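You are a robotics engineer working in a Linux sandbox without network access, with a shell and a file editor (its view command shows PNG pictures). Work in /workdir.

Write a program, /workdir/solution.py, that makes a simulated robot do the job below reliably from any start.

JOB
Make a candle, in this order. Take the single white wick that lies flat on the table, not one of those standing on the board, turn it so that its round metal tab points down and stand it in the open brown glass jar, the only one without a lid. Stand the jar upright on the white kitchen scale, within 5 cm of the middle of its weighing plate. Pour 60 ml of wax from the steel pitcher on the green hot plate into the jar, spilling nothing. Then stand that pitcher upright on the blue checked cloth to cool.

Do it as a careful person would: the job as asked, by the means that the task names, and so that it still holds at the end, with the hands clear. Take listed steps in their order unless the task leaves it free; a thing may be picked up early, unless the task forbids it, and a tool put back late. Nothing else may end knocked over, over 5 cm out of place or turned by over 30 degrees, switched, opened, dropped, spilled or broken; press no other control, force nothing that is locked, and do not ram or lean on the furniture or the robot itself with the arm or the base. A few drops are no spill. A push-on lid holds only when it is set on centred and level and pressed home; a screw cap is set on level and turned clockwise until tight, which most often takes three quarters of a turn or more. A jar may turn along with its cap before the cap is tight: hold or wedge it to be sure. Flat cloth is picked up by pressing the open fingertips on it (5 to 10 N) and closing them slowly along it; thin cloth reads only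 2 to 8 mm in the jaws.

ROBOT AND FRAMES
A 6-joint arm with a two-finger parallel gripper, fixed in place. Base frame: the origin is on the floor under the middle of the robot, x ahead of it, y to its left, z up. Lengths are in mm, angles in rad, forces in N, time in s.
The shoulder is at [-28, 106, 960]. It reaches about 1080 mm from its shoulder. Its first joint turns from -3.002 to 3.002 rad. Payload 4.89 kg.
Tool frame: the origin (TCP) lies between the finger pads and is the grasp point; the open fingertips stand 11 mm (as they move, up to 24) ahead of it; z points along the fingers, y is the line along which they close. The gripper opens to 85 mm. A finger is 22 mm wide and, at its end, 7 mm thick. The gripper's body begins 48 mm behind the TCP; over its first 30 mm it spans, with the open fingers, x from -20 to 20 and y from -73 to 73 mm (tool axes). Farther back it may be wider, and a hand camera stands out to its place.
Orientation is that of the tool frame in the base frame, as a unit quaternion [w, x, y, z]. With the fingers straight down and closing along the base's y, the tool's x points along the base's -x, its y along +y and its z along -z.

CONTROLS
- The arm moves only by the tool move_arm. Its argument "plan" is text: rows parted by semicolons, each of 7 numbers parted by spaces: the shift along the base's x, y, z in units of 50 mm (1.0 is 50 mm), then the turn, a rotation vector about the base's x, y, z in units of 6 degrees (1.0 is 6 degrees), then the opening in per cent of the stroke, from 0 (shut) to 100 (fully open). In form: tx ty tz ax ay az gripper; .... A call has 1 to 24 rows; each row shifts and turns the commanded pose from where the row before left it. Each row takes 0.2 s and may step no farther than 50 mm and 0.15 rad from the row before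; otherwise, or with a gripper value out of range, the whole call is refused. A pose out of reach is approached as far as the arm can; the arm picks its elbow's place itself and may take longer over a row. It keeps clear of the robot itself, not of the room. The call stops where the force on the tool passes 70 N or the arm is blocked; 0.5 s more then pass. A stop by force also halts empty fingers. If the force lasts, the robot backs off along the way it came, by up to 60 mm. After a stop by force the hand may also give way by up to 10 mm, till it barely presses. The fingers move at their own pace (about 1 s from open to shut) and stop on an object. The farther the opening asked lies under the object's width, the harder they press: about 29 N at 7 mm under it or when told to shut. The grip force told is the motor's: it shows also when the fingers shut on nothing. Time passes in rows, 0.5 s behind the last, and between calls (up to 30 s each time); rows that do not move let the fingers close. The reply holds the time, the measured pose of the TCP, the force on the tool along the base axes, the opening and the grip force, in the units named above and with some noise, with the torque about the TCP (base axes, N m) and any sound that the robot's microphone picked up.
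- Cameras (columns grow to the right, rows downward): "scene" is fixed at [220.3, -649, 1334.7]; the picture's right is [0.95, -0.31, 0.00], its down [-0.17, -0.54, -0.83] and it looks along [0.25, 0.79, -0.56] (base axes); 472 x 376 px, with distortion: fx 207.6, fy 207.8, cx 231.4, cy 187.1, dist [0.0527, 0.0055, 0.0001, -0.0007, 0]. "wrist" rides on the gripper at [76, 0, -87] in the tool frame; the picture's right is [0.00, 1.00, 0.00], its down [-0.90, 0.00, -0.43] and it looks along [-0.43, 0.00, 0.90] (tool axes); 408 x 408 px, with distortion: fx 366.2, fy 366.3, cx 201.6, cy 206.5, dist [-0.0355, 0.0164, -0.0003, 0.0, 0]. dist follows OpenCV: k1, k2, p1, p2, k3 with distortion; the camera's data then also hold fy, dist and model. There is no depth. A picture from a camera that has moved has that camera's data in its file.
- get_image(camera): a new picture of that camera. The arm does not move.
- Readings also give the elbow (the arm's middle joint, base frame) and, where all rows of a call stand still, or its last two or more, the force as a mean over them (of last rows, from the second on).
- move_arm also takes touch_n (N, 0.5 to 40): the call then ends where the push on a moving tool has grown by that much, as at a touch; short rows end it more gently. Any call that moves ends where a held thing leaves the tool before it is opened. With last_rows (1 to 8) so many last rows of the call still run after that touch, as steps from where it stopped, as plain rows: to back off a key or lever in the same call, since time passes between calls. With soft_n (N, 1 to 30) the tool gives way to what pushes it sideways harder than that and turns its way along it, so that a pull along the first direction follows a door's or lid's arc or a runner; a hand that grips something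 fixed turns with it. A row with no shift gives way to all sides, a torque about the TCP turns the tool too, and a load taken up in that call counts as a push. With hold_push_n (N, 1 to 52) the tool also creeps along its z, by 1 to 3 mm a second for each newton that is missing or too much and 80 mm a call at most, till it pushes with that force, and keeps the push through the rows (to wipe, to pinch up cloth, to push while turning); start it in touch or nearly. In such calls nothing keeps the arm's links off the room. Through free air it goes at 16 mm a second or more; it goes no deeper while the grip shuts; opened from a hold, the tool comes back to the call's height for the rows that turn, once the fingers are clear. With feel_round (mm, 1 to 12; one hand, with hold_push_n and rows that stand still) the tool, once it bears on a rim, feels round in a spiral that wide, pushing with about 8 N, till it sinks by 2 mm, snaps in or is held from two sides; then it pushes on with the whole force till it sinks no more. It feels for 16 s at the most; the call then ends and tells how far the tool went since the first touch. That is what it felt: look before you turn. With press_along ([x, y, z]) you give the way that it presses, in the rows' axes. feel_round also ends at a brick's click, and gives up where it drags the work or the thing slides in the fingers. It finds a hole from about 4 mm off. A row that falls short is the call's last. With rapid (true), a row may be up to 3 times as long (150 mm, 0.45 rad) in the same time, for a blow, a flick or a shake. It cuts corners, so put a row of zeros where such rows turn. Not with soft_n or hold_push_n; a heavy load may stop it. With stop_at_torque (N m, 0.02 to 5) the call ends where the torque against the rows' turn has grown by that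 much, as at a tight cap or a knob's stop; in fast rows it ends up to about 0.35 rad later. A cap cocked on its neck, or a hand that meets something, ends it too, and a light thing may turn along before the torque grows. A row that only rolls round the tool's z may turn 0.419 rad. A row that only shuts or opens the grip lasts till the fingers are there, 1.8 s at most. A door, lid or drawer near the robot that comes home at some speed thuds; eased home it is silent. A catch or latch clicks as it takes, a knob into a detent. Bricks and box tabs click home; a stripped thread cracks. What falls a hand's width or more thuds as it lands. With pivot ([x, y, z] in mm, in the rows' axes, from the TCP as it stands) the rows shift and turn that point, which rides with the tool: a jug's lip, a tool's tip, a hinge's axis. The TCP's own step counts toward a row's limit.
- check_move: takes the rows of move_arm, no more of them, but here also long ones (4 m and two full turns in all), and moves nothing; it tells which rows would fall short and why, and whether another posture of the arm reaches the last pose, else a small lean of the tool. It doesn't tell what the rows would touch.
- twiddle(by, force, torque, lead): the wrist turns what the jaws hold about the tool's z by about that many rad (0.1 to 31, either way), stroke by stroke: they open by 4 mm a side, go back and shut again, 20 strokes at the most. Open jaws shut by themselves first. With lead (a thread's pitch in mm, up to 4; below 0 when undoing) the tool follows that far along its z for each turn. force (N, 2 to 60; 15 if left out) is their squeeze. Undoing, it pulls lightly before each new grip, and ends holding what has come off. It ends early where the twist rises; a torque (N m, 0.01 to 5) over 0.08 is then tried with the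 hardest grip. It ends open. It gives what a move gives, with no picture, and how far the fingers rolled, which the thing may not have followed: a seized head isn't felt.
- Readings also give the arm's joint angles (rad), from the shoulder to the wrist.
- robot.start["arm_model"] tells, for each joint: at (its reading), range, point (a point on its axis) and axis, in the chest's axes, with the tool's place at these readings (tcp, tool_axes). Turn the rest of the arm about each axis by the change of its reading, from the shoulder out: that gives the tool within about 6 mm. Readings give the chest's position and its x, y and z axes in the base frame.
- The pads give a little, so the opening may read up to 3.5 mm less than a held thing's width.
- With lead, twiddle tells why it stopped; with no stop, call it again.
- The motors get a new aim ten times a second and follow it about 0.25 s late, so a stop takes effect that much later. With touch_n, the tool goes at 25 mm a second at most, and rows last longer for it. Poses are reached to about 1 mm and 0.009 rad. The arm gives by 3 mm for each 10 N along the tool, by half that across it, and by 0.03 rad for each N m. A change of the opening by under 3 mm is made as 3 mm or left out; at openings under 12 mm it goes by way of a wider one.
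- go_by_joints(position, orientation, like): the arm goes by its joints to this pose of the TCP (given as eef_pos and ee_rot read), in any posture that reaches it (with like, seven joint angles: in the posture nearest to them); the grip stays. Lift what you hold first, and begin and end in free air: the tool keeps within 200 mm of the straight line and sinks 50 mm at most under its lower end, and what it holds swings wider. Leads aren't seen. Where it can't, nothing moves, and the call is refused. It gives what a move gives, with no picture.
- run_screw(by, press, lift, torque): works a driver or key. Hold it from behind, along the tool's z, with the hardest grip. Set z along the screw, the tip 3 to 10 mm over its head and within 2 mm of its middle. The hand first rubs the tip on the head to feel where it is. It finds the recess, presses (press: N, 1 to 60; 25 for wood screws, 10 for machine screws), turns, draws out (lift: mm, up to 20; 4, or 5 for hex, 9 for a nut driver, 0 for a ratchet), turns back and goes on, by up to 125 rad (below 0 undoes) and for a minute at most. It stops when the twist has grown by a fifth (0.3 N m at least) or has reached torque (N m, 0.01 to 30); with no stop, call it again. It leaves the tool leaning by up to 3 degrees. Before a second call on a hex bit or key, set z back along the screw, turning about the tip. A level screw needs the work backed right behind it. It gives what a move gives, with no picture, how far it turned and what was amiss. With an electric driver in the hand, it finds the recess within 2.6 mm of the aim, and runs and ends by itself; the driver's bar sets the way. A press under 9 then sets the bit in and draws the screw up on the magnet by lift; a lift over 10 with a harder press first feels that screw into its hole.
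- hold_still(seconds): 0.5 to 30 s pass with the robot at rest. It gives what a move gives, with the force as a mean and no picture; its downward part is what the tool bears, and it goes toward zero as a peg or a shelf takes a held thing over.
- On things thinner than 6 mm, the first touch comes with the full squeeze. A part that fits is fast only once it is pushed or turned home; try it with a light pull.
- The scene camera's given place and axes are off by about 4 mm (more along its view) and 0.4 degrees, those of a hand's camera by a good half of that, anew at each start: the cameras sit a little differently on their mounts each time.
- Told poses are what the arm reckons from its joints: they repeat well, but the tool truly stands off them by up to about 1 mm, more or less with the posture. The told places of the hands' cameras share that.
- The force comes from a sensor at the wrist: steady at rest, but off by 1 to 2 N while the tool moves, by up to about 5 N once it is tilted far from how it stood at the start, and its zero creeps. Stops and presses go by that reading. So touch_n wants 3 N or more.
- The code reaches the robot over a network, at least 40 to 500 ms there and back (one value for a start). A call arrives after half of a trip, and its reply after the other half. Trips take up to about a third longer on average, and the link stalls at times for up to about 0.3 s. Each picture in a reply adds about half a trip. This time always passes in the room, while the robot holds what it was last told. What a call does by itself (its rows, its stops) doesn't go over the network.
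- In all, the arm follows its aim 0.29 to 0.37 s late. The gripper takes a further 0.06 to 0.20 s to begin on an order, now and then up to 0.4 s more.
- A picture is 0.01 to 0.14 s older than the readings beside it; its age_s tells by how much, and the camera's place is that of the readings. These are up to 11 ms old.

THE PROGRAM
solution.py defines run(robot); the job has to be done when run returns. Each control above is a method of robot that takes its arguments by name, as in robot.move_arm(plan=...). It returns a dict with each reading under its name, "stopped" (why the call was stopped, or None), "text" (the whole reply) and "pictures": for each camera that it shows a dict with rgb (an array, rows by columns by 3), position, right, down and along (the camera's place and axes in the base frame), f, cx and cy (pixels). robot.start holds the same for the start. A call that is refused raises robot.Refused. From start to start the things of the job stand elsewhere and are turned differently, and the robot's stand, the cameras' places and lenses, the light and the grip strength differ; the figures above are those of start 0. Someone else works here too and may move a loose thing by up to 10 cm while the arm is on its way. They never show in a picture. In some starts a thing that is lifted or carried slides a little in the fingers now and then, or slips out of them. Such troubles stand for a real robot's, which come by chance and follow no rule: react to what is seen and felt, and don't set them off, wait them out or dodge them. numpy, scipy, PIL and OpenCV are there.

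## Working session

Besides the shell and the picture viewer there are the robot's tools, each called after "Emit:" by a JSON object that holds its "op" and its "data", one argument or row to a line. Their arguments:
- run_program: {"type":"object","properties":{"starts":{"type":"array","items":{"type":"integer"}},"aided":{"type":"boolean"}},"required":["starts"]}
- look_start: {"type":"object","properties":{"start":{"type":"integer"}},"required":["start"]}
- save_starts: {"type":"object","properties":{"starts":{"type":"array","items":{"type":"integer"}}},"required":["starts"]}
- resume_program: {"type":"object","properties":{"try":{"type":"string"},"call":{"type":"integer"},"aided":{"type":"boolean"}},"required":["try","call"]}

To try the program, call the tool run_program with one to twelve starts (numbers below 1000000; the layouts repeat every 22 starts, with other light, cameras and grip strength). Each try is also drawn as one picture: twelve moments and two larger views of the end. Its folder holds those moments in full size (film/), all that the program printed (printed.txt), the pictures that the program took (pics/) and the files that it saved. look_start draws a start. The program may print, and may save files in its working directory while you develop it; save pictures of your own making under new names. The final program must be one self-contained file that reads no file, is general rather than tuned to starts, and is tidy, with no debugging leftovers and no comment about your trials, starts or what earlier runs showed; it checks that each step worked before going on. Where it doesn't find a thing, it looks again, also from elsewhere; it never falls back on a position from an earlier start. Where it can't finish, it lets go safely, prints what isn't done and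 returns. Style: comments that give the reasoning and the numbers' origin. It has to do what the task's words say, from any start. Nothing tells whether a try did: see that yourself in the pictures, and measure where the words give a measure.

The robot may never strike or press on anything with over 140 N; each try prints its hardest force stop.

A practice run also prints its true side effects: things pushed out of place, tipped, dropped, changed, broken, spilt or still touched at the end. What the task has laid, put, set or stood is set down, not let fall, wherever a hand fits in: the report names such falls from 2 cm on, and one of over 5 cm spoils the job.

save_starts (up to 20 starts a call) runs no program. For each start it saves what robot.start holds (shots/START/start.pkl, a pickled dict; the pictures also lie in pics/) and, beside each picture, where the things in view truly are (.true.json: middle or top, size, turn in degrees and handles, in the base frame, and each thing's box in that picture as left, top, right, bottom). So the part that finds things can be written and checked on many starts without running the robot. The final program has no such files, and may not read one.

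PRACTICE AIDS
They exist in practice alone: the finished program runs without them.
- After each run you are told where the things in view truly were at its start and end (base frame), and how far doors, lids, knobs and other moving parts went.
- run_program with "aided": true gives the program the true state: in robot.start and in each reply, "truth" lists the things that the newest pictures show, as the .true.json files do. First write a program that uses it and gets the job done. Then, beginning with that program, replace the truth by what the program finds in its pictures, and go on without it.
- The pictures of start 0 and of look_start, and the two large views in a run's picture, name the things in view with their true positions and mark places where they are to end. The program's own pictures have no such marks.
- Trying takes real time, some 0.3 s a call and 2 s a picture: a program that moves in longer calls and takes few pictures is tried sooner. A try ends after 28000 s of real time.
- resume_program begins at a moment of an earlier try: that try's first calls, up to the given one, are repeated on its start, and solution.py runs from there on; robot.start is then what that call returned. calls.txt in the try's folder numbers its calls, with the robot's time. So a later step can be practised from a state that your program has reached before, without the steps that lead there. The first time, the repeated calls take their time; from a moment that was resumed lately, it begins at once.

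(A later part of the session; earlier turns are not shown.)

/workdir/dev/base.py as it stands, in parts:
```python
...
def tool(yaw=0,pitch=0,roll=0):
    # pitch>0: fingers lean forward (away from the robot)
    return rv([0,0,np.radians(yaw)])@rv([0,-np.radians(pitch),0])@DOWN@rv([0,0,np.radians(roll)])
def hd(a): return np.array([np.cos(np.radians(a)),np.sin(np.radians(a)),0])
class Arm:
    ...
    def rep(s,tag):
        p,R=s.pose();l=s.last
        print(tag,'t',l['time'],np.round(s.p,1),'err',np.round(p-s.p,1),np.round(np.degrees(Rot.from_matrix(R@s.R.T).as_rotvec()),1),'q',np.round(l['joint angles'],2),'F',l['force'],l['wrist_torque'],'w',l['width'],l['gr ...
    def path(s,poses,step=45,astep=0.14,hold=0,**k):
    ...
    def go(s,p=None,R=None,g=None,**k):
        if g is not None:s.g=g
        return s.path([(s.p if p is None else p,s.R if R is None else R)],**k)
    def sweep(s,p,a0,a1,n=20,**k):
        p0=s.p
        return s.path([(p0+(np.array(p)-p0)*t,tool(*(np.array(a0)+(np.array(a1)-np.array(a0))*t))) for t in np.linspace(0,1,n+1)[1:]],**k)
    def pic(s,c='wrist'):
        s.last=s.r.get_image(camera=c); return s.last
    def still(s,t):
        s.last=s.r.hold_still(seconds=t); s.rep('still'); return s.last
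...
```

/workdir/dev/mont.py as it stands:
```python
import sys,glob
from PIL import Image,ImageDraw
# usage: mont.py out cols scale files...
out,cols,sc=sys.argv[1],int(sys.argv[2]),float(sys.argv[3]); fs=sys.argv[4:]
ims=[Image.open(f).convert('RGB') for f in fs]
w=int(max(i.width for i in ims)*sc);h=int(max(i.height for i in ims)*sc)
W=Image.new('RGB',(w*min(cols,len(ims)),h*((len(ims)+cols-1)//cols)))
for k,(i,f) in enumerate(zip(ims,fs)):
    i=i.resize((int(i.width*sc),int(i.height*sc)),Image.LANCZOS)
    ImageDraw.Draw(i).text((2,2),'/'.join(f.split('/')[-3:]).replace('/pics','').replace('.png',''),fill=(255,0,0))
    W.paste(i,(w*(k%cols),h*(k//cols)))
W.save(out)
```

Emit:
{"op": "run_program", "data": {
  "starts": [0],
  "aided": true
}}

```text
start 0: the program ran to its end; ended at 63 s after 33 calls; force stops 0; side effects: none; picture: runs/006_start0/film.png
truly, at the start (base frame, mm): waxed wick middle [545.0, 6.0, 745.0], turned -90.0 degrees; candle jar middle [622.0, 293.0, 783.0], turned -77.0 degrees; kitchen scale pan top [828.0, 390.0, 758.0], turned -90.0 degrees; pouring pitcher middle [1051.0, -19.0, 871.0], turned -17.0 degrees; cleaning cloth middle [750.0, -337.0, 741.0], its own corners [[615.0, -215.0, 741.0], [629.0, -471.0, 741.0], [884.0, -460.0, 741.0], [873.0, -201.0, 742.0]], 100% lying open
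truly, at the end (base frame, mm): waxed wick middle [823.0, 383.0, 823.0], turned -159.0 degrees; candle jar middle [839.0, 391.0, 801.0], turned -77.0 degrees; kitchen scale pan top [828.0, 390.0, 758.0], turned -90.0 degrees; pouring pitcher middle [1051.0, -19.0, 871.0], turned -17.0 degrees; cleaning cloth middle [750.0, -337.0, 741.0], its own corners [[615.0, -215.0, 741.0], [629.0, -471.0, 741.0], [884.0, -460.0, 741.0], [873.0, -201.0, 742.0]], 100% lying open; kitchen scale middle [810.0, 390.0, 749.0], turned -90.0 degrees; soy wax block middle [772.0, 188.0, 751.0], turned -93.0 degrees; pen middle [811.0, 530.0, 744.0], turned 6.0 degrees; soy wax block middle [822.0, 188.0, 751.0], turned -86.0 degrees; pen middle [803.0, 566.0, 744.0], turned 1.0 degrees; soy wax block middle [775.0, 130.0, 751.0], turned -82.0 degrees; soy wax block middle [825.0, 130.0, 751.0], turned -88.0 degrees; wax tray middle [800.0, 130.0, 749.0], turned -87.0 degrees; jar lid middle [550.0, 450.0, 747.0], turned -90.0 degrees; pen middle [795.0, 602.0, 744.0], turned -4.0 degrees; blotter strip middle [980.0, 480.0, 740.0], turned -86.0 degrees
truly, parts that move: kitchen scale tare button slides from 0 (shut) to 2 (open) mm: -0 at the start, -0 to -0 on the way, -0 at the end; heat dial turns from 0 (shut) to 150 (open) degrees: 0 at the start, 0 to 0 on the way, 0 at the end
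nded pose now lies on the row's line, as far along as the tool got
    waxed wick ([614.0, 289.0, 805.0], -159.0, 8)
go t 33.3 [598.6 283.  858.1] err [-0.1  0.   0. ] [0. 0. 0.] q [ 0.21  0.49  0.    2.25  3.45  1.44 -0.16] F [-0.5, 0.6, -0.1] [-0.1, -0.03, 0.01] w 20.7 0.0 
    waxed wick ([604.0, 285.0, 805.0], -159.0, 2)
go t 35.9 [544.3 259.2 925.9] err [-0.5 -0.2 -0.7] [ 0.  -0.1 -0. ] q [ 0.17  0.2   0.    2.39  3.3   1.41 -0.18] F [-0.6, 0.7, 0.0] [-0.1, -0.03, -0.03] w 20.7 0.0 
    waxed wick ([606.0, 286.0, 805.0], -159.0, 0)
go t 38.1 [563.9 267.1 858.6] err [-0.3 -0.1 -0. ] [0.  0.3 0.3] q [ 0.17  0.48  0.    2.38  3.62  1.4  -0.18] F [-1.1, 0.4, 0.0] [-0.07, -0.07, 0.0] w 85.1 0.1 
go t 40.3 [622. 293. 795.] err [-0.1 -0.3 -0.4] [0.  0.3 0.3] q [ 0.21  0.72  0.    2.18  3.68  1.42 -0.15] F [-0.7, 0.2, 0.4] [-0.08, 0.01, 0.03] w 85.1 0.0 
go t 42.8 [622. 293. 795.] err [-0.3 -0.3 -0.2] [0.1 0.3 0.2] q [ 0.21  0.72  0.    2.18  3.68  1.42 -0.15] F [-0.8, 0.2, 0.8] [-0.08, 0.03, 0.04] w 67.6 28.5 
go t 45.2 [622. 293. 835.] err [-0.3  0.2 -0.1] [0.1 0.3 0.2] q [ 0.21  0.61  0.    2.2   3.58  1.42 -0.15] F [-0.8, -0.4, -2.7] [0.06, -0.11, 0.06] w 67.6 28.9 
still t 48.0 [622. 293. 835.] err [-0.3  0.2 -0.3] [0.1 0.3 0.2] q [ 0.21  0.61  0.    2.2   3.58  1.42 -0.15] F [-0.7, -0.1, -2.7] [0.03, -0.11, 0.04] w 67.6 28.2 
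    waxed wick ([606.0, 286.0, 845.0], -159.0, 0)
    candle jar ([622.0, 293.0, 823.0], -77.0, 0)
go t 53.2 [838. 390. 835.] err [ 0.1  0.9 -0.4] [0.1 0.3 0.2] q [ 0.28  0.93  0.    1.43  3.14  1.47 -0.1 ] F [-1.2, 0.5, -2.0] [-0.08, -0.11, -0.02] w 67.6 28.6 
go t 56.6 [838. 390. 805.] err [0.2 0.9 7.9] [0.  0.3 0.3] q [ 0.28  0.96  0.    1.43  3.17  1.47 -0.1 ] F [-1.0, 0.1, 0.1] [-0.04, -0.04, 0.04] w 67.6 28.2 stopped in row 14: the force on the tool changed by as much as was asked; the commanded pose now lies on the row's line, as far along as the tool got
go t 58.1 [838.2 390.9 812.9] err [0. 0. 0.] [0. 0. 0.] q [ 0.28  0.96  0.    1.43  3.17  1.47 -0.1 ] F [-0.8, -0.1, -0.1] [-0.02, -0.05, 0.05] w 85.1 0.0 
    waxed wick ([823.0, 383.0, 823.0], -159.0, 0)
    candle jar ([839.0, 391.0, 801.0], -77.0, 0)
go t 60.7 [773.6 362.1 883.6] err [-0.3 -0.1 -0. ] [0. 0. 0.] q [ 0.27  0.73  0.    1.68  3.19  1.46 -0.11] F [-0.8, 0.6, -0.2] [-0.08, -0.06, -0.04] w 85.1 0.0 
go t 62.5 [ 773.6  362.1 1003.6] err [-0.   0.1 -0.2] [0. 0. 0.] q [ 0.27  0.54  0.    1.62  2.94  1.46 -0.11] F [-0.7, -0.2, -0.3] [0.0, -0.07, 0.05] w 85.1 0.1
```

```bash
cd /workdir; d=$(ls -d runs/* | tail -1); cut -c1-230 $d/printed.txt | sed -e 's/q \[[^]]*\]//' | tail -n +4; tail -1 $d/calls.txt; python3 dev/mont.py pics/m.png 4 1 $(ls $d/pics/*wrist.png | tail -n +2)
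```

```text
go t 12.9 [498.2 -14.8 755. ] err [-0.2 -0.1  9.6] [-0.1 -0.1  0.1]  F [-0.9, -0.1, -0.2] [-0.01, -0.07, 0.05] w 21.7 0.1 stopped in row 10: the force on the tool changed by as much as 
go t 13.9 [498.  -14.9 764.7] err [ 0.   0.  -0.1] [0.1 0.  0. ]  F [-0.9, -0.1, 0.2] [-0.01, -0.05, 0.05] w 21.7 0.2 
go t 15.6 [498.  -14.9 764.7] err [ 0.  -0.1  0. ] [0.1 0.  0. ]  F [-1.2, -0.3, 0.5] [0.02, -0.09, 0.07] w 2.5 22.8 
go t 18.4 [498.  -14.9 914.7] err [-0.2  0.3  0.9] [-0.   0.1  0. ]  F [-0.8, 0.6, -0.4] [-0.08, -0.07, -0.02] w 2.5 23.0 
    waxed wick ([545.0, 6.0, 896.0], -127.0, 94)
go t 24.3 [599.4 283.  990. ] err [-0.5  0.   0. ] [ 0.2  0.1 -0.3]  F [-1.0, 0.1, -0.2] [-0.05, -0.1, 0.02] w 2.5 23.2 
    waxed wick ([613.0, 290.0, 937.0], -159.0, 8)
go t 27.1 [599.4 283.  880. ] err [-0.5  0.1 -0.8] [ 0.1 -0.2 -0.3]  F [-0.6, 0.5, -0.2] [-0.08, -0.05, 0.01] w 2.5 23.4 
    waxed wick ([614.0, 289.0, 826.0], -159.0, 8)
go t 31.6 [599.4 283.  850. ] err [-0.8  0.   8.1] [ 0.1 -0.2 -0.3]  F [-0.6, 0.4, 0.5] [-0.05, -0.1, 0.01] w 2.5 22.9 stopped in row 17: the force on the tool changed by as much as was
    waxed wick ([614.0, 289.0, 805.0], -159.0, 8)
go t 33.3 [598.6 283.  858.1] err [-0.1  0.   0. ] [0. 0. 0.]  F [-0.5, 0.6, -0.1] [-0.1, -0.03, 0.01] w 20.7 0.0 
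    waxed wick ([604.0, 285.0, 805.0], -159.0, 2)
go t 35.9 [544.3 259.2 925.9] err [-0.5 -0.2 -0.7] [ 0.  -0.1 -0. ]  F [-0.6, 0.7, 0.0] [-0.1, -0.03, -0.03] w 20.7 0.0 
    waxed wick ([606.0, 286.0, 805.0], -159.0, 0)
go t 38.1 [563.9 267.1 858.6] err [-0.3 -0.1 -0. ] [0.  0.3 0.3]  F [-1.1, 0.4, 0.0] [-0.07, -0.07, 0.0] w 85.1 0.1 
go t 40.3 [622. 293. 795.] err [-0.1 -0.3 -0.4] [0.  0.3 0.3]  F [-0.7, 0.2, 0.4] [-0.08, 0.01, 0.03] w 85.1 0.0 
go t 42.8 [622. 293. 795.] err [-0.3 -0.3 -0.2] [0.1 0.3 0.2]  F [-0.8, 0.2, 0.8] [-0.08, 0.03, 0.04] w 67.6 28.5 
go t 45.2 [622. 293. 835.] err [-0.3  0.2 -0.1] [0.1 0.3 0.2]  F [-0.8, -0.4, -2.7] [0.06, -0.11, 0.06] w 67.6 28.9 
still t 48.0 [622. 293. 835.] err [-0.3  0.2 -0.3] [0.1 0.3 0.2]  F [-0.7, -0.1, -2.7] [0.03, -0.11, 0.04] w 67.6 28.2 
    waxed wick ([606.0, 286.0, 845.0], -159.0, 0)
    candle jar ([622.0, 293.0, 823.0], -77.0, 0)
go t 53.2 [838. 390. 835.] err [ 0.1  0.9 -0.4] [0.1 0.3 0.2]  F [-1.2, 0.5, -2.0] [-0.08, -0.11, -0.02] w 67.6 28.6 
go t 56.6 [838. 390. 805.] err [0.2 0.9 7.9] [0.  0.3 0.3]  F [-1.0, 0.1, 0.1] [-0.04, -0.04, 0.04] w 67.6 28.2 stopped in row 14: the force on the tool changed by as much as was asked;
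go t 58.1 [838.2 390.9 812.9] err [0. 0. 0.] [0. 0. 0.]  F [-0.8, -0.1, -0.1] [-0.02, -0.05, 0.05] w 85.1 0.0 
    waxed wick ([823.0, 383.0, 823.0], -159.0, 0)
    candle jar ([839.0, 391.0, 801.0], -77.0, 0)
go t 60.7 [773.6 362.1 883.6] err [-0.3 -0.1 -0. ] [0. 0. 0.]  F [-0.8, 0.6, -0.2] [-0.08, -0.06, -0.04] w 85.1 0.0 
go t 62.5 [ 773.6  362.1 1003.6] err [-0.   0.1 -0.2] [0. 0. 0.]  F [-0.7, -0.2, -0.3] [0.0, -0.07, 0.05] w 85.1 0.1 
33 62.5 s move_arm
```

View /workdir/pics/m.png

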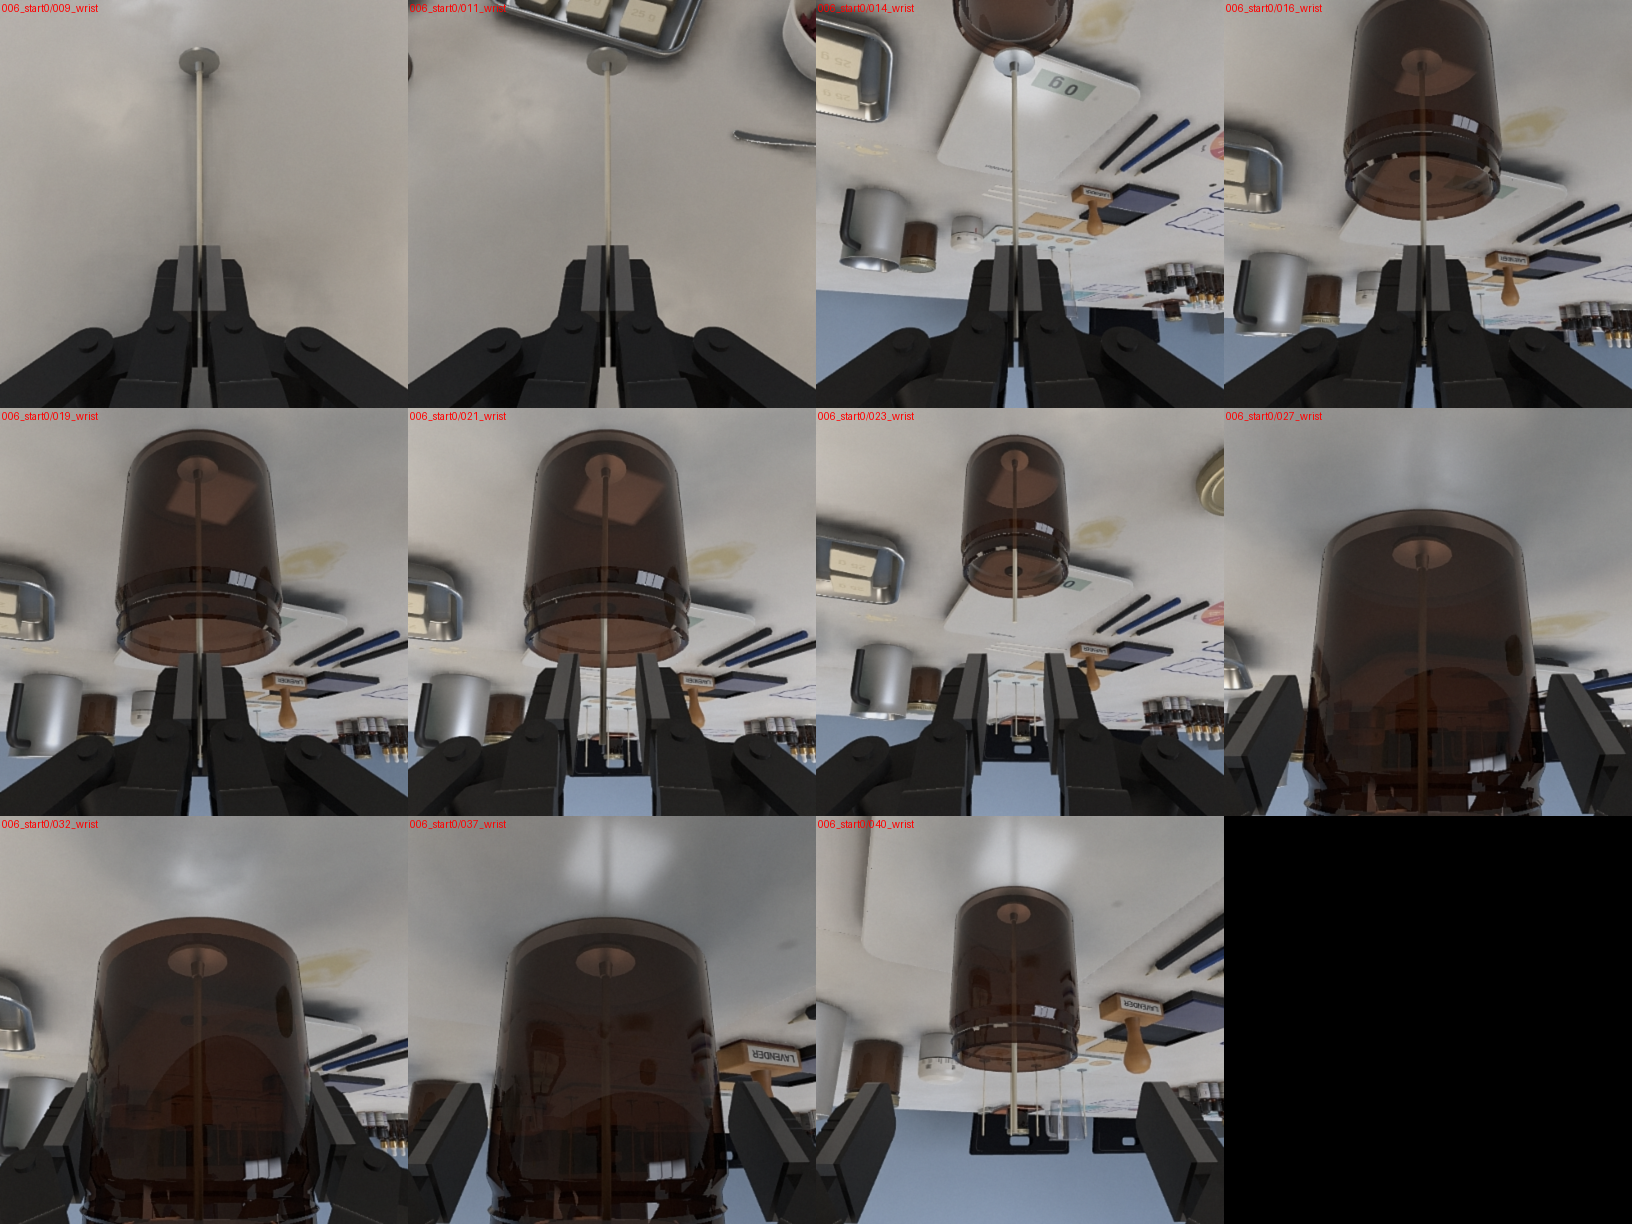

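```bash
cd /workdir; sed -i "s/l\['stopped'\] or '')/(l['stopped'] or '')[:50])/; s/,'q',np.round(l\['joint angles'\],2)//" dev/base.py; cat dev/base.py > solution.py; cat >> solution.py <<'E'
def tr(a,n):
    for t in a.last.get('truth',[]):
        if t['name']==n: print('   ',{k:v for k,v in t.items() if k not in('size','box','name')})
def run(robot):
    a=Arm(robot)
    B=np.array([1075,-26,814.]); e=hd(-17)
    R=tool(-17,80,180)
    G=B-e*80+[0,0,95]
    a.go(G-e*200+[0,0,150],tool(-17,45,0))
    a.sweep(G-e*100+[0,0,60],(-17,45,0),(-17,80,-180),24)
    print(a.last['joint angles'])
    a.go(G-e*70,g=60);a.pic();tr(a,'pouring pitcher')
    a.go(G,step=10);a.still(2);a.pic()
    a.go(g=0);a.pic();tr(a,'pouring pitcher')
    a.go(a.p+[0,0,40],step=4);a.still(2);a.pic();tr(a,'pouring pitcher')
    a.still(10);a.pic();tr(a,'pouring pitcher')
    print(a.last['joint angles'])
E
```

```text
(no output)
```

Emit:
{"op": "resume_program", "data": {
  "try": "runs/006_start0",
  "call": 33,
  "aided": true
}}

```text
start 0: the program crashed; ended at 97 s after 14 calls; force stops 0; side effects: pitcher is still touched; picture: runs/007_start0/film.png
truly, at the start (base frame, mm): waxed wick middle [545.0, 6.0, 745.0], turned -90.0 degrees; candle jar middle [622.0, 293.0, 783.0], turned -77.0 degrees; kitchen scale pan top [828.0, 390.0, 758.0], turned -90.0 degrees; pouring pitcher middle [1051.0, -19.0, 871.0], turned -17.0 degrees; cleaning cloth middle [750.0, -337.0, 741.0], its own corners [[615.0, -215.0, 741.0], [629.0, -471.0, 741.0], [884.0, -460.0, 741.0], [873.0, -201.0, 742.0]], 100% lying open
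truly, at the end (base frame, mm): pouring pitcher middle [1033.0, -10.0, 894.0], turned -16.0 degrees; cleaning cloth middle [750.0, -337.0, 741.0], its own corners [[615.0, -215.0, 741.0], [629.0, -471.0, 741.0], [884.0, -460.0, 741.0], [873.0, -201.0, 742.0]], 100% lying open; heat dial middle [944.0, 10.0, 771.0], turned to 0.0 degrees (shut 0.0, open 150.0); hot plate middle [1070.0, 10.0, 777.0], turned -90.0 degrees; petal bowl middle [820.0, -110.0, 768.0], turned -90.0 degrees; soy wax block middle [778.0, 72.0, 751.0], turned -84.0 degrees; wax tray middle [800.0, 130.0, 749.0], turned -87.0 degrees; pouring pitcher middle [1089.0, 238.0, 797.0], turned 30.0 degrees; soy wax block middle [775.0, 130.0, 751.0], turned -82.0 degrees; hot plate cord middle [1156.0, -196.0, 748.0]; soy wax block middle [772.0, 188.0, 751.0], turned -93.0 degrees; teaspoon middle [710.0, -120.0, 747.0], turned -80.0 degrees; hot plate plug middle [1188.0, -280.0, 802.0], turned -90.0 degrees; spray bottle middle [1030.0, -420.0, 875.0], turned 110.0 degrees
truly, parts that move: kitchen scale tare button slides from 0 (shut) to 2 (open) mm: -0 at the start, -0 to -0 on the way, -0 at the end; heat dial turns from 0 (shut) to 150 (open) degrees: 0 at the start, 0 to 0 on the way, 0 at the end
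go t 64.7 [ 807.2   55.9 1059. ] err [-0.1 -0.9  0.4] [ 0.  -0.   0.1] F [0.8, 0.5, 1.0] [-0.1, 0.18, -0.03] w 85.1 0.0 
go t 70.3 [902.9  26.6 969. ] err [-0.2  1.8 -0.4] [ 2.4 -0.  -0.4] F [0.0, 0.3, 2.2] [0.01, 0.26, 0.07] w 85.1 0.1 
[-0.059, 0.923, 0.0, 1.525, 3.828, 1.805, -3.058]
go t 71.7 [931.6  17.9 909. ] err [ 0.2  0.8 -0.3] [ 2.2  0.  -0.5] F [0.1, 0.7, 2.6] [0.03, 0.31, 0.02] w 51.1 0.1 
    {'centre': [1051.0, -19.0, 871.0], 'yaw': -17.0, 'tilt': 0, 'foot_top_z': [814.0, 929.0]}
    {'centre': [1089.0, 238.0, 797.0], 'yaw': 30.0, 'tilt': 0, 'foot_top_z': [740.0, 855.0]}
go t 74.3 [998.5  -2.6 909. ] err [-16.4   6.   -0.8] [ 2.2  0.  -0.5] F [0.1, 0.3, 1.6] [-0.03, 0.19, 0.05] w 51.1 0.2 
still t 77.0 [998.5  -2.6 909. ] err [-16.5   6.1  -0.7] [ 2.3  0.  -0.3] F [0.0, 0.3, 1.7] [-0.03, 0.2, 0.06] w 51.1 0.1 
go t 79.2 [998.5  -2.6 909. ] err [-16.4   6.1  -0.7] [ 2.1  0.1 -0.3] F [0.2, 0.6, 1.5] [-0.13, 0.2, 0.1] w 13.1 28.7 
    {'centre': [1051.0, -19.0, 872.0], 'yaw': -19.0, 'tilt': 0, 'foot_top_z': [814.0, 930.0]}
    {'centre': [1089.0, 238.0, 797.0], 'yaw': 30.0, 'tilt': 0, 'foot_top_z': [740.0, 855.0]}
go t 82.4 [998.5  -2.6 949. ] err [-15.9   5.8  -1. ] [ 2.6 -0.4 -0.5] F [-0.3, 0.1, -1.1] [0.01, 0.26, 0.09] w 12.7 29.0 
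still t 85.1 [998.5  -2.6 949. ] err [-16.    5.8  -1.1] [ 2.6 -0.5 -0.3] F [-0.2, 0.3, -0.1] [0.0, 0.23, 0.07] w 12.7 28.5 
    {'centre': [1033.0, -10.0, 894.0], 'yaw': -16.0, 'tilt': 24, 'foot_top_z': [811.0, 976.0]}
    {'centre': [1089.0, 238.0, 797.0], 'yaw': 30.0, 'tilt': 0, 'foot_top_z': [740.0, 855.0]}
still t 96.2 [998.5  -2.6 949. ] err [-16.    5.8  -1.1] [ 2.6 -0.5 -0.5] F [-0.1, 0.1, -0.7] [-0.02, 0.17, 0.08] w 12.7 28.9 
    {'centre': [1033.0, -10.0, 894.0], 'yaw': -16.0, 'tilt': 24, 'foot_top_z': [811.0, 976.0]}
    {'centre': [1089.0, 238.0, 797.0], 'yaw': 30.0, 'tilt': 0, 'foot_top_z': [740.0, 855.0]}
Traceback (most recent call last):
  File "solution.py", line 67, in run
    print(a.last['joint angles'])
          ~~~~~~^^^^^^^^^^^^^^^^
KeyError: 'joint angles'
```

```bash
cd /workdir; d=$(ls -d runs/* | tail -1); echo $d;  tail -1 $d/calls.txt; python3 dev/mont.py pics/m.png 4 1 $(ls $d/pics/*wrist.png | tail -n 4)
```

```text
runs/007_start0
47 96.4 s get_image
```

View /workdir/pics/m.png

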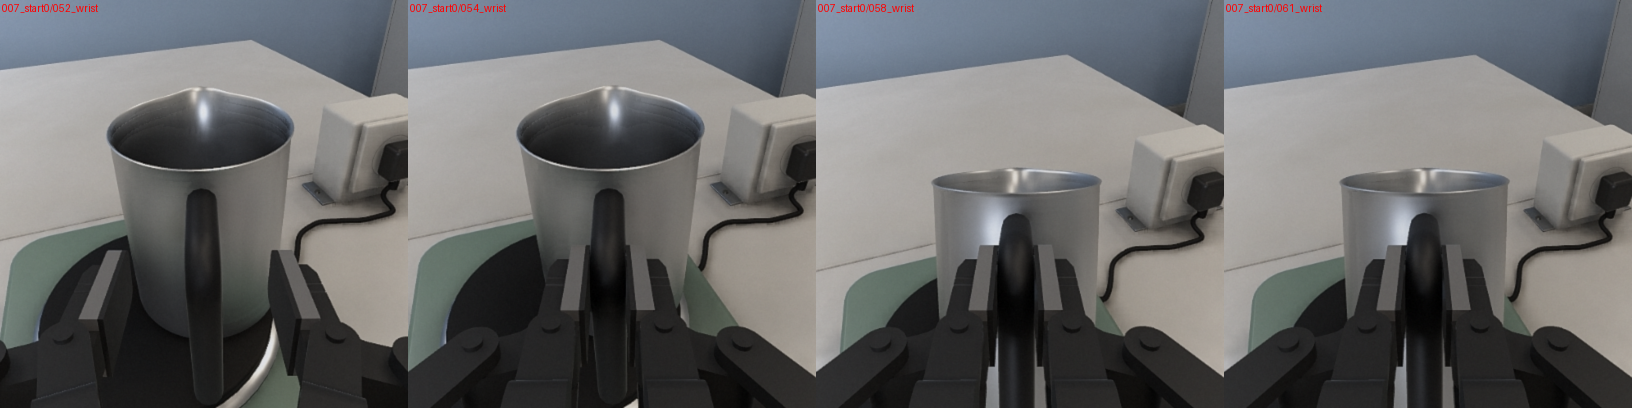

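```bash
cd /workdir; python3 - <<'E'
s=open('dev/base.py').read()
s=s.replace("s.last=s.r.get_image(camera=c); return s.last","s.img=s.r.get_image(camera=c); s.last['truth']=s.img.get('truth',[]); return s.img")
s+='''
def tr(a,n):
    for t in a.last.get('truth',[]):
        if t['name']==n and t['foot_top_z'][1]>860-99*(n!='pouring pitcher'): print('   ',{k:v for k,v in t.items() if k not in('size','box','name')})
'''
open('dev/base.py','w').write(s)
E
cat dev/base.py > solution.py; cat >> solution.py <<'E'
def run(robot):
    a=Arm(robot)
    B=np.array([1075,-26,814.]); e=hd(-17)
    R=tool(-17,45,0)
    G=B-e*83+[0,0,99]
    a.go(G-R[:,2]*120,R,g=60)
    a.go(G,step=15);print(a.pic().keys())
    a.go(g=0);a.pic();tr(a,'pouring pitcher')
    a.go(a.p+[0,0,8],step=2);a.still(2);a.pic();tr(a,'pouring pitcher')
    B=np.array([1055,10,814.]); e=hd(30)
    G=B-e*83+[0,0,99]
    a.sweep(G+[0,0,8],(-17,45,0),(30,45,0),20);a.pic();tr(a,'pouring pitcher')
    a.go(G,step=2); a.go(g=60);a.pic();tr(a,'pouring pitcher')
    a.go(G-a.R[:,2]*150)
    G=B-e*81+[0,0,95]
    a.sweep(G-e*100+[0,0,70],(30,45,0),(30,72,180),24)
    a.go(G-a.R[:,2]*70,g=60);a.pic()
    a.go(G,step=10);a.still(2);print(a.last['joint angles']);a.pic()
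    a.go(g=0);a.pic();tr(a,'pouring pitcher')
    a.go(a.p+[0,0,40],step=4);a.still(2);a.pic();tr(a,'pouring pitcher')
    a.still(10);a.pic();tr(a,'pouring pitcher')
E
cat > dev/last.sh <<'E'
#!/bin/bash
# last.sh N cols scale
d=$(ls -d runs/* | tail -1); echo $d;  tail -1 $d/calls.txt; python3 dev/mont.py pics/m.png ${2:-4} ${3:-1} $(ls $d/pics/*wrist.png | tail -n $1)
E
chmod +x dev/last.sh
```

```text
(no output)
```

Emit:
{"op": "resume_program", "data": {
  "try": "runs/006_start0",
  "call": 33,
  "aided": true
}}

```text
start 0: the program ran to its end; ended at 118 s after 27 calls; force stops 0; side effects: pitcher is still touched; picture: runs/008_start0/film.png
truly, at the start (base frame, mm): waxed wick middle [545.0, 6.0, 745.0], turned -90.0 degrees; candle jar middle [622.0, 293.0, 783.0], turned -77.0 degrees; kitchen scale pan top [828.0, 390.0, 758.0], turned -90.0 degrees; pouring pitcher middle [1051.0, -19.0, 871.0], turned -17.0 degrees; cleaning cloth middle [750.0, -337.0, 741.0], its own corners [[615.0, -215.0, 741.0], [629.0, -471.0, 741.0], [884.0, -460.0, 741.0], [873.0, -201.0, 742.0]], 100% lying open
truly, at the end (base frame, mm): pouring pitcher middle [1033.0, -3.0, 911.0], turned 30.0 degrees; cleaning cloth middle [750.0, -337.0, 741.0], its own corners [[615.0, -215.0, 741.0], [629.0, -471.0, 741.0], [884.0, -460.0, 741.0], [873.0, -201.0, 742.0]], 100% lying open; hot plate middle [1070.0, 10.0, 777.0], turned -90.0 degrees; petal bowl middle [820.0, -110.0, 768.0], turned -90.0 degrees; soy wax block middle [778.0, 72.0, 751.0], turned -84.0 degrees; hot plate cord middle [1156.0, -196.0, 748.0]; wax tray middle [800.0, 130.0, 749.0], turned -87.0 degrees; soy wax block middle [775.0, 130.0, 751.0], turned -82.0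 degrees; pouring pitcher middle [1089.0, 238.0, 797.0], turned 30.0 degrees; hot plate plug middle [1188.0, -280.0, 802.0], turned -90.0 degrees; teaspoon middle [710.0, -120.0, 747.0], turned -80.0 degrees; soy wax block middle [772.0, 188.0, 751.0], turned -93.0 degrees; spray bottle middle [1030.0, -420.0, 875.0], turned 110.0 degrees
truly, parts that move: heat dial turns from 0 (shut) to 150 (open) degrees: 0 at the start, 0 to 0 on the way, 0 at the end
.6  -1.7 913. ] err [-1.3 -0.9  1. ] [-0.4 -0.1  0.1] F [-0.1, 0.7, 1.0] [-0.04, 0.07, 0.05] w 12.7 29.0 
    {'centre': [1051.0, -19.0, 871.0], 'yaw': -17.0, 'tilt': 0, 'foot_top_z': [814.0, 929.0]}
go t 72.3 [995.6  -1.7 921. ] err [-1.  -1.1  0.8] [-0.3  0.4  0.1] F [1.0, 0.5, -2.1] [-0.01, 0.47, -0.03] w 12.7 29.3 
still t 75.1 [995.6  -1.7 921. ] err [-0.9 -1.1  0.7] [-0.3  0.3  0.1] F [0.9, 0.5, -2.3] [-0.01, 0.44, -0.02] w 12.7 28.8 
    {'centre': [1051.0, -20.0, 878.0], 'yaw': -17.0, 'tilt': 1, 'foot_top_z': [820.0, 937.0]}
go t 80.2 [983.1 -31.5 921. ] err [-0.5 -0.5  0.3] [ 0.  -0.3 -0.2] F [-1.2, 0.5, -3.6] [-0.19, 0.12, -0.04] w 12.7 29.0 
    {'centre': [1033.0, -3.0, 877.0], 'yaw': 30.0, 'tilt': 1, 'foot_top_z': [818.0, 937.0]}
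go t 82.2 [983.1 -31.5 913. ] err [-0.3 -1.3  2.7] [ 0.3 -0.8 -0.1] F [-2.6, -0.5, 1.5] [0.09, -0.29, -0.01] w 12.7 28.8 
go t 84.5 [983.1 -31.5 913. ] err [-0.5 -1.1  2.3] [ 0.5 -1.1 -0.2] F [-1.4, 0.1, 0.1] [-0.04, -0.08, 0.01] w 51.1 0.1 
    {'centre': [1033.0, -4.0, 871.0], 'yaw': 30.0, 'tilt': 0, 'foot_top_z': [814.0, 929.0]}
go t 86.5 [ 891.3  -84.5 1019.1] err [-0.8 -1.5  0.6] [ 0.1 -0.3 -0.3] F [-0.9, 0.2, -0.5] [-0.01, -0.09, 0.01] w 51.1 0.0 
go t 92.2 [898.2 -80.5 979. ] err [-0.3  0.2 -0.4] [-0.2  0.   0.1] F [-1.7, 0.0, -0.1] [-0.02, -0.05, 0.0] w 51.1 0.1 
go t 93.4 [927.2 -63.8 930.6] err [-0.2  0.1 -0.3] [0.2 0.1 0.3] F [-2.0, 0.1, 0.1] [-0.03, -0.02, -0.01] w 51.1 0.0 
go t 96.2 [984.9 -30.5 909. ] err [-0.4 -0.1  0.2] [0.2 0.3 0.3] F [-1.8, -0.3, -0.1] [-0.02, -0.05, 0.01] w 51.1 0.0 
still t 98.9 [984.9 -30.5 909. ] err [-0.4 -0.2  0.1] [0.1 0.1 0.2] F [-2.0, -0.2, -0.4] [0.0, -0.11, -0.01] w 51.1 0.0 
[-0.38, 1.114, 0.0, 1.157, 3.353, 0.723, 2.766]
go t 101.0 [984.9 -30.5 909. ] err [-0.3 -0.4  0.2] [0.2 0.2 0.1] F [-1.3, -0.6, 0.1] [-0.01, -0.07, -0.11] w 12.7 28.8 
    {'centre': [1033.0, -3.0, 871.0], 'yaw': 30.0, 'tilt': 0, 'foot_top_z': [814.0, 929.0]}
go t 104.2 [984.9 -30.5 949. ] err [-0.3 -0.2 -0.5] [0.1 0.2 0.2] F [-1.6, 0.3, -4.3] [-0.09, 0.09, -0.05] w 12.7 28.5 
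still t 106.9 [984.9 -30.5 949. ] err [-0.3 -0.2 -0.5] [0.1 0.2 0.2] F [-1.6, 0.1, -4.3] [-0.08, 0.09, -0.02] w 12.7 28.8 
    {'centre': [1033.0, -3.0, 911.0], 'yaw': 30.0, 'tilt': 0, 'foot_top_z': [853.0, 969.0]}
still t 118.0 [984.9 -30.5 949. ] err [-0.3 -0.2 -0.5] [0.1 0.2 0.2] F [-1.6, 0.1, -4.4] [-0.06, 0.07, -0.03] w 12.7 28.3 
    {'centre': [1033.0, -3.0, 911.0], 'yaw': 30.0, 'tilt': 1, 'foot_top_z': [852.0, 969.0]}
```

```bash
cd /workdir; dev/last.sh 10 5 0.8;  d=$(ls -d runs/* | tail -1); head -12 $d/printed.txt
```

```text
runs/008_start0
60 118.2 s get_image
go t 65.2 [914.5  23.1 997.9] err [-1.1 -0.8  0.3] [-0.4 -0.1  0.1] F [0.5, 1.0, 0.9] [-0.12, 0.14, -0.05] w 51.1 0.0 
go t 67.8 [995.6  -1.7 913. ] err [-1.2 -1.   1. ] [-0.4 -0.1  0.1] F [0.2, 0.3, 1.3] [-0.03, 0.13, 0.03] w 51.1 0.1 
dict_keys(['stopped', 'text', 'taken', 'truth', 'pictures'])
go t 70.2 [995.6  -1.7 913. ] err [-1.3 -0.9  1. ] [-0.4 -0.1  0.1] F [-0.1, 0.7, 1.0] [-0.04, 0.07, 0.05] w 12.7 29.0 
    {'centre': [1051.0, -19.0, 871.0], 'yaw': -17.0, 'tilt': 0, 'foot_top_z': [814.0, 929.0]}
go t 72.3 [995.6  -1.7 921. ] err [-1.  -1.1  0.8] [-0.3  0.4  0.1] F [1.0, 0.5, -2.1] [-0.01, 0.47, -0.03] w 12.7 29.3 
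still t 75.1 [995.6  -1.7 921. ] err [-0.9 -1.1  0.7] [-0.3  0.3  0.1] F [0.9, 0.5, -2.3] [-0.01, 0.44, -0.02] w 12.7 28.8 
    {'centre': [1051.0, -20.0, 878.0], 'yaw': -17.0, 'tilt': 1, 'foot_top_z': [820.0, 937.0]}
go t 80.2 [983.1 -31.5 921. ] err [-0.5 -0.5  0.3] [ 0.  -0.3 -0.2] F [-1.2, 0.5, -3.6] [-0.19, 0.12, -0.04] w 12.7 29.0 
    {'centre': [1033.0, -3.0, 877.0], 'yaw': 30.0, 'tilt': 1, 'foot_top_z': [818.0, 937.0]}
go t 82.2 [983.1 -31.5 913. ] err [-0.3 -1.3  2.7] [ 0.3 -0.8 -0.1] F [-2.6, -0.5, 1.5] [0.09, -0.29, -0.01] w 12.7 28.8 
go t 84.5 [983.1 -31.5 913. ] err [-0.5 -1.1  2.3] [ 0.5 -1.1 -0.2] F [-1.4, 0.1, 0.1] [-0.04, -0.08, 0.01] w 51.1 0.1 
```

View /workdir/pics/m.png

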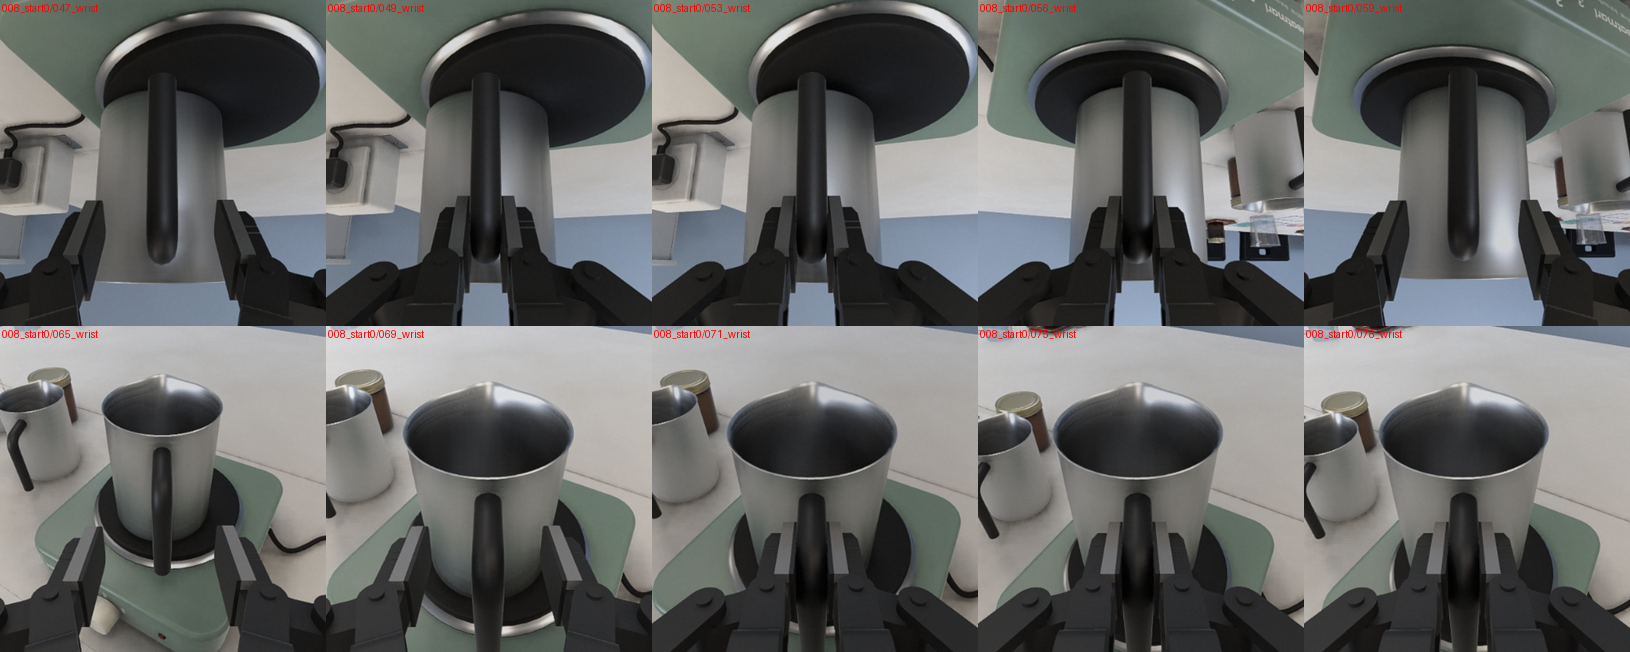

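```bash
cd /workdir; cat dev/base.py > solution.py; cat >> solution.py <<'E'
def run(robot):
    a=Arm(robot,0)
    R0=tool(30,72,180)
    lip=R0.T@(hd(30)*(81+55)+[0,0,20])
    def pose(L,h,al):
        R=tool(h,72-al,180); return (L-R@lip,R)
    L0=a.p+a.R@lip
    J=np.array([839,391,843.5]); H=75
    L1=J-hd(H)*14+[0,0,14]
    a.go(a.p+[0,0,50],step=8);L0=a.p+a.R@lip
    La=L1-hd(H)*60+[0,0,120]
    a.path([pose(L0+(La-L0)*t,30+(H-30)*t,30*t) for t in np.linspace(0,1,41)[1:]]);print(a.last['joint angles'])
    a.pic();tr(a,'pouring pitcher')
    a.path([pose(La+(L1-La)*t,H,30+18*t) for t in np.linspace(0,1,21)[1:]])
    a.pic();tr(a,'pouring pitcher')
    al=48
    for d in (4,4,2,2,2,2,2,2):
        a.path([pose(L1,H,al+d*t) for t in (.25,.5,.75,1)]); al+=d
        a.still(1.5)
        a.pic();print(al);tr(a,'pouring pitcher')
    print(a.last['truth'])
E
```

```text
(no output)
```

Emit:
{"op": "resume_program", "data": {
  "try": "runs/008_start0",
  "call": 60,
  "aided": true
}}

```text
start 0: the program ran to its end; ended at 170 s after 30 calls; force stops 0; side effects: pitcher tipped; pitcher is still touched; picture: runs/009_start0/film.png
truly, at the start (base frame, mm): waxed wick middle [545.0, 6.0, 745.0], turned -90.0 degrees; candle jar middle [622.0, 293.0, 783.0], turned -77.0 degrees; kitchen scale pan top [828.0, 390.0, 758.0], turned -90.0 degrees; pouring pitcher middle [1051.0, -19.0, 871.0], turned -17.0 degrees; cleaning cloth middle [750.0, -337.0, 741.0], its own corners [[615.0, -215.0, 741.0], [629.0, -471.0, 741.0], [884.0, -460.0, 741.0], [873.0, -201.0, 742.0]], 100% lying open
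truly, at the end (base frame, mm): waxed wick middle [823.0, 383.0, 823.0], turned -159.0 degrees; candle jar middle [839.0, 391.0, 801.0], turned -77.0 degrees; kitchen scale pan top [828.0, 390.0, 758.0], turned -90.0 degrees; pouring pitcher middle [814.0, 298.0, 911.0], turned 74.0 degrees; cleaning cloth middle [750.0, -337.0, 741.0], its own corners [[615.0, -215.0, 741.0], [629.0, -471.0, 741.0], [884.0, -460.0, 741.0], [873.0, -201.0, 742.0]], 100% lying open; kitchen scale tare button middle [724.0, 335.0, 759.0], slid to -0.0 (shut 0.0, open 2.0); kitchen scale middle [810.0, 390.0, 749.0], turned -90.0 degrees; soy wax block middle [822.0, 188.0, 751.0], turned -86.0 degrees; soy wax block middle [772.0, 188.0, 751.0], turned -93.0 degrees; soy wax block middle [825.0, 130.0, 751.0], turned -88.0 degrees; soy wax block middle [775.0, 130.0, 751.0], turned -82.0 degrees; wax tray middle [800.0, 130.0, 749.0], turned -87.0 degrees; pen middle [811.0, 530.0, 744.0], turned 6.0 degrees; soy wax block middle [828.0, 72.0, 751.0], turned -90.0 degrees; soy wax block middle [778.0, 72.0, 751.0], turned -84.0 degrees; pen middle [803.0, 566.0, 744.0], turned 1.0 degrees
truly, parts that move: heat dial turns from 0 (shut) to 150 (open) degrees: 0 at the start, 0 to 0 on the way, 0 at the end; kitchen scale tare button slides from 0 (shut) to 2 (open) mm: -0 at the start, -0 to -0 on the way, -0 at the end
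': 68, 'foot_top_z': [824.0, 998.0]}
[{'name': 'waxed wick', 'centre': [823.0, 383.0, 823.0], 'size': [19.0, 19.0, 120.0], 'yaw': -159.0, 'tilt': 0, 'foot_top_z': [763.0, 883.0]}, {'name': 'candle jar', 'centre': [839.0, 391.0, 801.0], 'size': [72.0, 72.0, 86.0], 'yaw': -77.0, 'tilt': 0, 'foot_top_z': [758.0, 843.0]}, {'name': 'kitchen scale pan', 'top': [828.0, 390.0, 758.0], 'size': [146.0, 140.0], 'yaw': -90.0}, {'name': 'pouring pitcher', 'centre': [814.0, 298.0, 911.0], 'size': [140.0, 92.0, 115.0], 'yaw': 74.0, 'tilt': 68, 'foot_top_z': [824.0, 998.0]}, {'name': 'cleaning cloth', 'centre': [750.0, -337.0, 741.0], 'corners': [[884.0, -460.0, 741.0], [873.0, -201.0, 742.0], [615.0, -215.0, 741.0], [629.0, -471.0, 741.0]], 'top_z': 745.0, 'own_corners': [[615.0, -215.0, 741.0], [629.0, -471.0, 741.0], [884.0, -460.0, 741.0], [873.0, -201.0, 742.0]], 'lies_open': 1.0}, {'name': 'kitchen scale tare button', 'centre': [724.0, 335.0, 759.0], 'handles': [[724.0, 335.0, 761.0]], 'moves': 'slides', 'axis': [0.0, 0.0, -1.0], 'now': -0.0, 'shut_open': [0.0, 2.0]}, {'name': 'kitchen scale', 'centre': [810.0, 390.0, 749.0], 'size': [170.0, 220.0, 18.0], 'yaw': -90.0, 'tilt': 0, 'foot_top_z': [740.0, 758.0]}, {'name': 'soy wax block', 'centre': [822.0, 188.0, 751.0], 'size': [40.0, 40.0, 17.0], 'yaw': -86.0, 'tilt': 0, 'foot_top_z': [742.0, 759.0]}, {'name': 'soy wax block', 'centre': [772.0, 188.0, 751.0], 'size': [40.0, 40.0, 17.0], 'yaw': -93.0, 'tilt': 0, 'foot_top_z': [742.0, 759.0]}, {'name': 'soy wax block', 'centre': [825.0, 130.0, 751.0], 'size': [40.0, 40.0, 17.0], 'yaw': -88.0, 'tilt': 0, 'foot_top_z': [742.0, 759.0]}, {'name': 'soy wax block', 'centre': [775.0, 130.0, 751.0], 'size': [40.0, 40.0, 17.0], 'yaw': -82.0, 'tilt': 0, 'foot_top_z': [742.0, 759.0]}, {'name':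 'wax tray', 'centre': [800.0, 130.0, 749.0], 'size': [213.0, 128.0, 19.0], 'yaw': -87.0, 'tilt': 0, 'foot_top_z': [740.0, 759.0]}, {'name': 'soy wax block', 'centre': [828.0, 72.0, 751.0], 'size': [40.0, 40.0, 17.0], 'yaw': -90.0, 'tilt': 0, 'foot_top_z': [742.0, 759.0]}, {'name': 'soy wax block', 'centre': [778.0, 72.0, 751.0], 'size': [40.0, 40.0, 17.0], 'yaw': -84.0, 'tilt': 0, 'foot_top_z': [742.0, 759.0]}, {'name': 'pouring pitcher', 'centre': [1089.0, 238.0, 797.0], 'size': [140.0, 92.0, 115.0], 'yaw': 30.0, 'tilt': 0, 'foot_top_z': [740.0, 855.0]}, {'name': 'jar lid', 'centre': [550.0, 450.0, 747.0], 'size': [74.0, 74.0, 14.0], 'yaw': -90.0, 'tilt': 0, 'foot_top_z': [740.0, 754.0]}]
```

```bash
cd /workdir; dev/last.sh 10 5 1;  d=$(ls -d runs/* | tail -1); grep -v -E "^(go|\[\{)" $d/printed.txt | cut -c1-130
```

```text
runs/009_start0
90 169.4 s get_image
[-0.138, 0.501, 0.0, 1.424, 2.042, 0.845, 1.744]
    {'centre': [794.0, 225.0, 968.0], 'yaw': 75.0, 'tilt': 30, 'foot_top_z': [883.0, 1054.0]}
    {'centre': [810.0, 285.0, 879.0], 'yaw': 75.0, 'tilt': 48, 'foot_top_z': [788.0, 970.0]}
still t 139.6 [809.6 281.4 952.4] err [-0.5  0.6  0.3] [ 0.2 -0.  -0. ] F [-0.8, 0.1, -4.7] [0.04, -0.07, -0.03] w 12.7 28.5 
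52
    {'centre': [810.0, 286.0, 886.0], 'yaw': 75.0, 'tilt': 52, 'foot_top_z': [795.0, 977.0]}
still t 143.8 [811.4 288.  959.1] err [-0.8  0.3  0. ] [ 0.3 -0.1 -0.1] F [-0.7, 0.3, -4.8] [0.02, -0.09, -0.01] w 12.7 28.8 
56
    {'centre': [811.0, 288.0, 892.0], 'yaw': 75.0, 'tilt': 56, 'foot_top_z': [802.0, 983.0]}
still t 148.0 [812.3 291.5 962.2] err [-0.3  0.4  0.1] [ 0.  -0.  -0.1] F [-0.7, 0.3, -5.0] [0.03, -0.1, -0.02] w 12.7 28.9 
58
    {'centre': [811.0, 289.0, 895.0], 'yaw': 75.0, 'tilt': 58, 'foot_top_z': [805.0, 985.0]}
still t 152.2 [813.3 295.1 965.3] err [-0.5  0.6  0. ] [ 0.2 -0.3 -0.1] F [-0.5, 0.6, -4.2] [-0.05, -0.06, -0.01] w 12.7 29.2 
60
    {'centre': [812.0, 291.0, 898.0], 'yaw': 74.0, 'tilt': 60, 'foot_top_z': [808.0, 988.0]}
still t 156.5 [814.3 298.7 968.2] err [-1.4  0.7  0.5] [-0.1 -0.1 -0.1] F [-0.5, 0.0, -4.9] [0.07, -0.05, 0.0] w 12.7 28.6 
62
    {'centre': [811.0, 292.0, 902.0], 'yaw': 75.0, 'tilt': 62, 'foot_top_z': [813.0, 991.0]}
still t 160.7 [815.3 302.5 971. ] err [-0.5  0.8  0.3] [ 0.3 -0.1 -0.2] F [-0.4, 0.5, -3.9] [-0.03, -0.07, -0.01] w 12.7 29.1 
64
    {'centre': [812.0, 294.0, 905.0], 'yaw': 75.0, 'tilt': 64, 'foot_top_z': [816.0, 993.0]}
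still t 164.9 [816.3 306.4 973.6] err [-0.8  1.   0.3] [ 0.  -0.  -0.1] F [-0.4, 0.1, -3.7] [0.04, -0.06, 0.0] w 12.7 29.0 
66
    {'centre': [813.0, 296.0, 908.0], 'yaw': 75.0, 'tilt': 66, 'foot_top_z': [820.0, 996.0]}
still t 169.2 [817.4 310.4 976.1] err [-0.4  1.   0.6] [ 0.  -0.3 -0.1] F [-0.3, 0.2, -3.3] [0.02, -0.05, -0.01] w 12.7 28.7 
68
    {'centre': [814.0, 298.0, 911.0], 'yaw': 74.0, 'tilt': 68, 'foot_top_z': [824.0, 998.0]}
```

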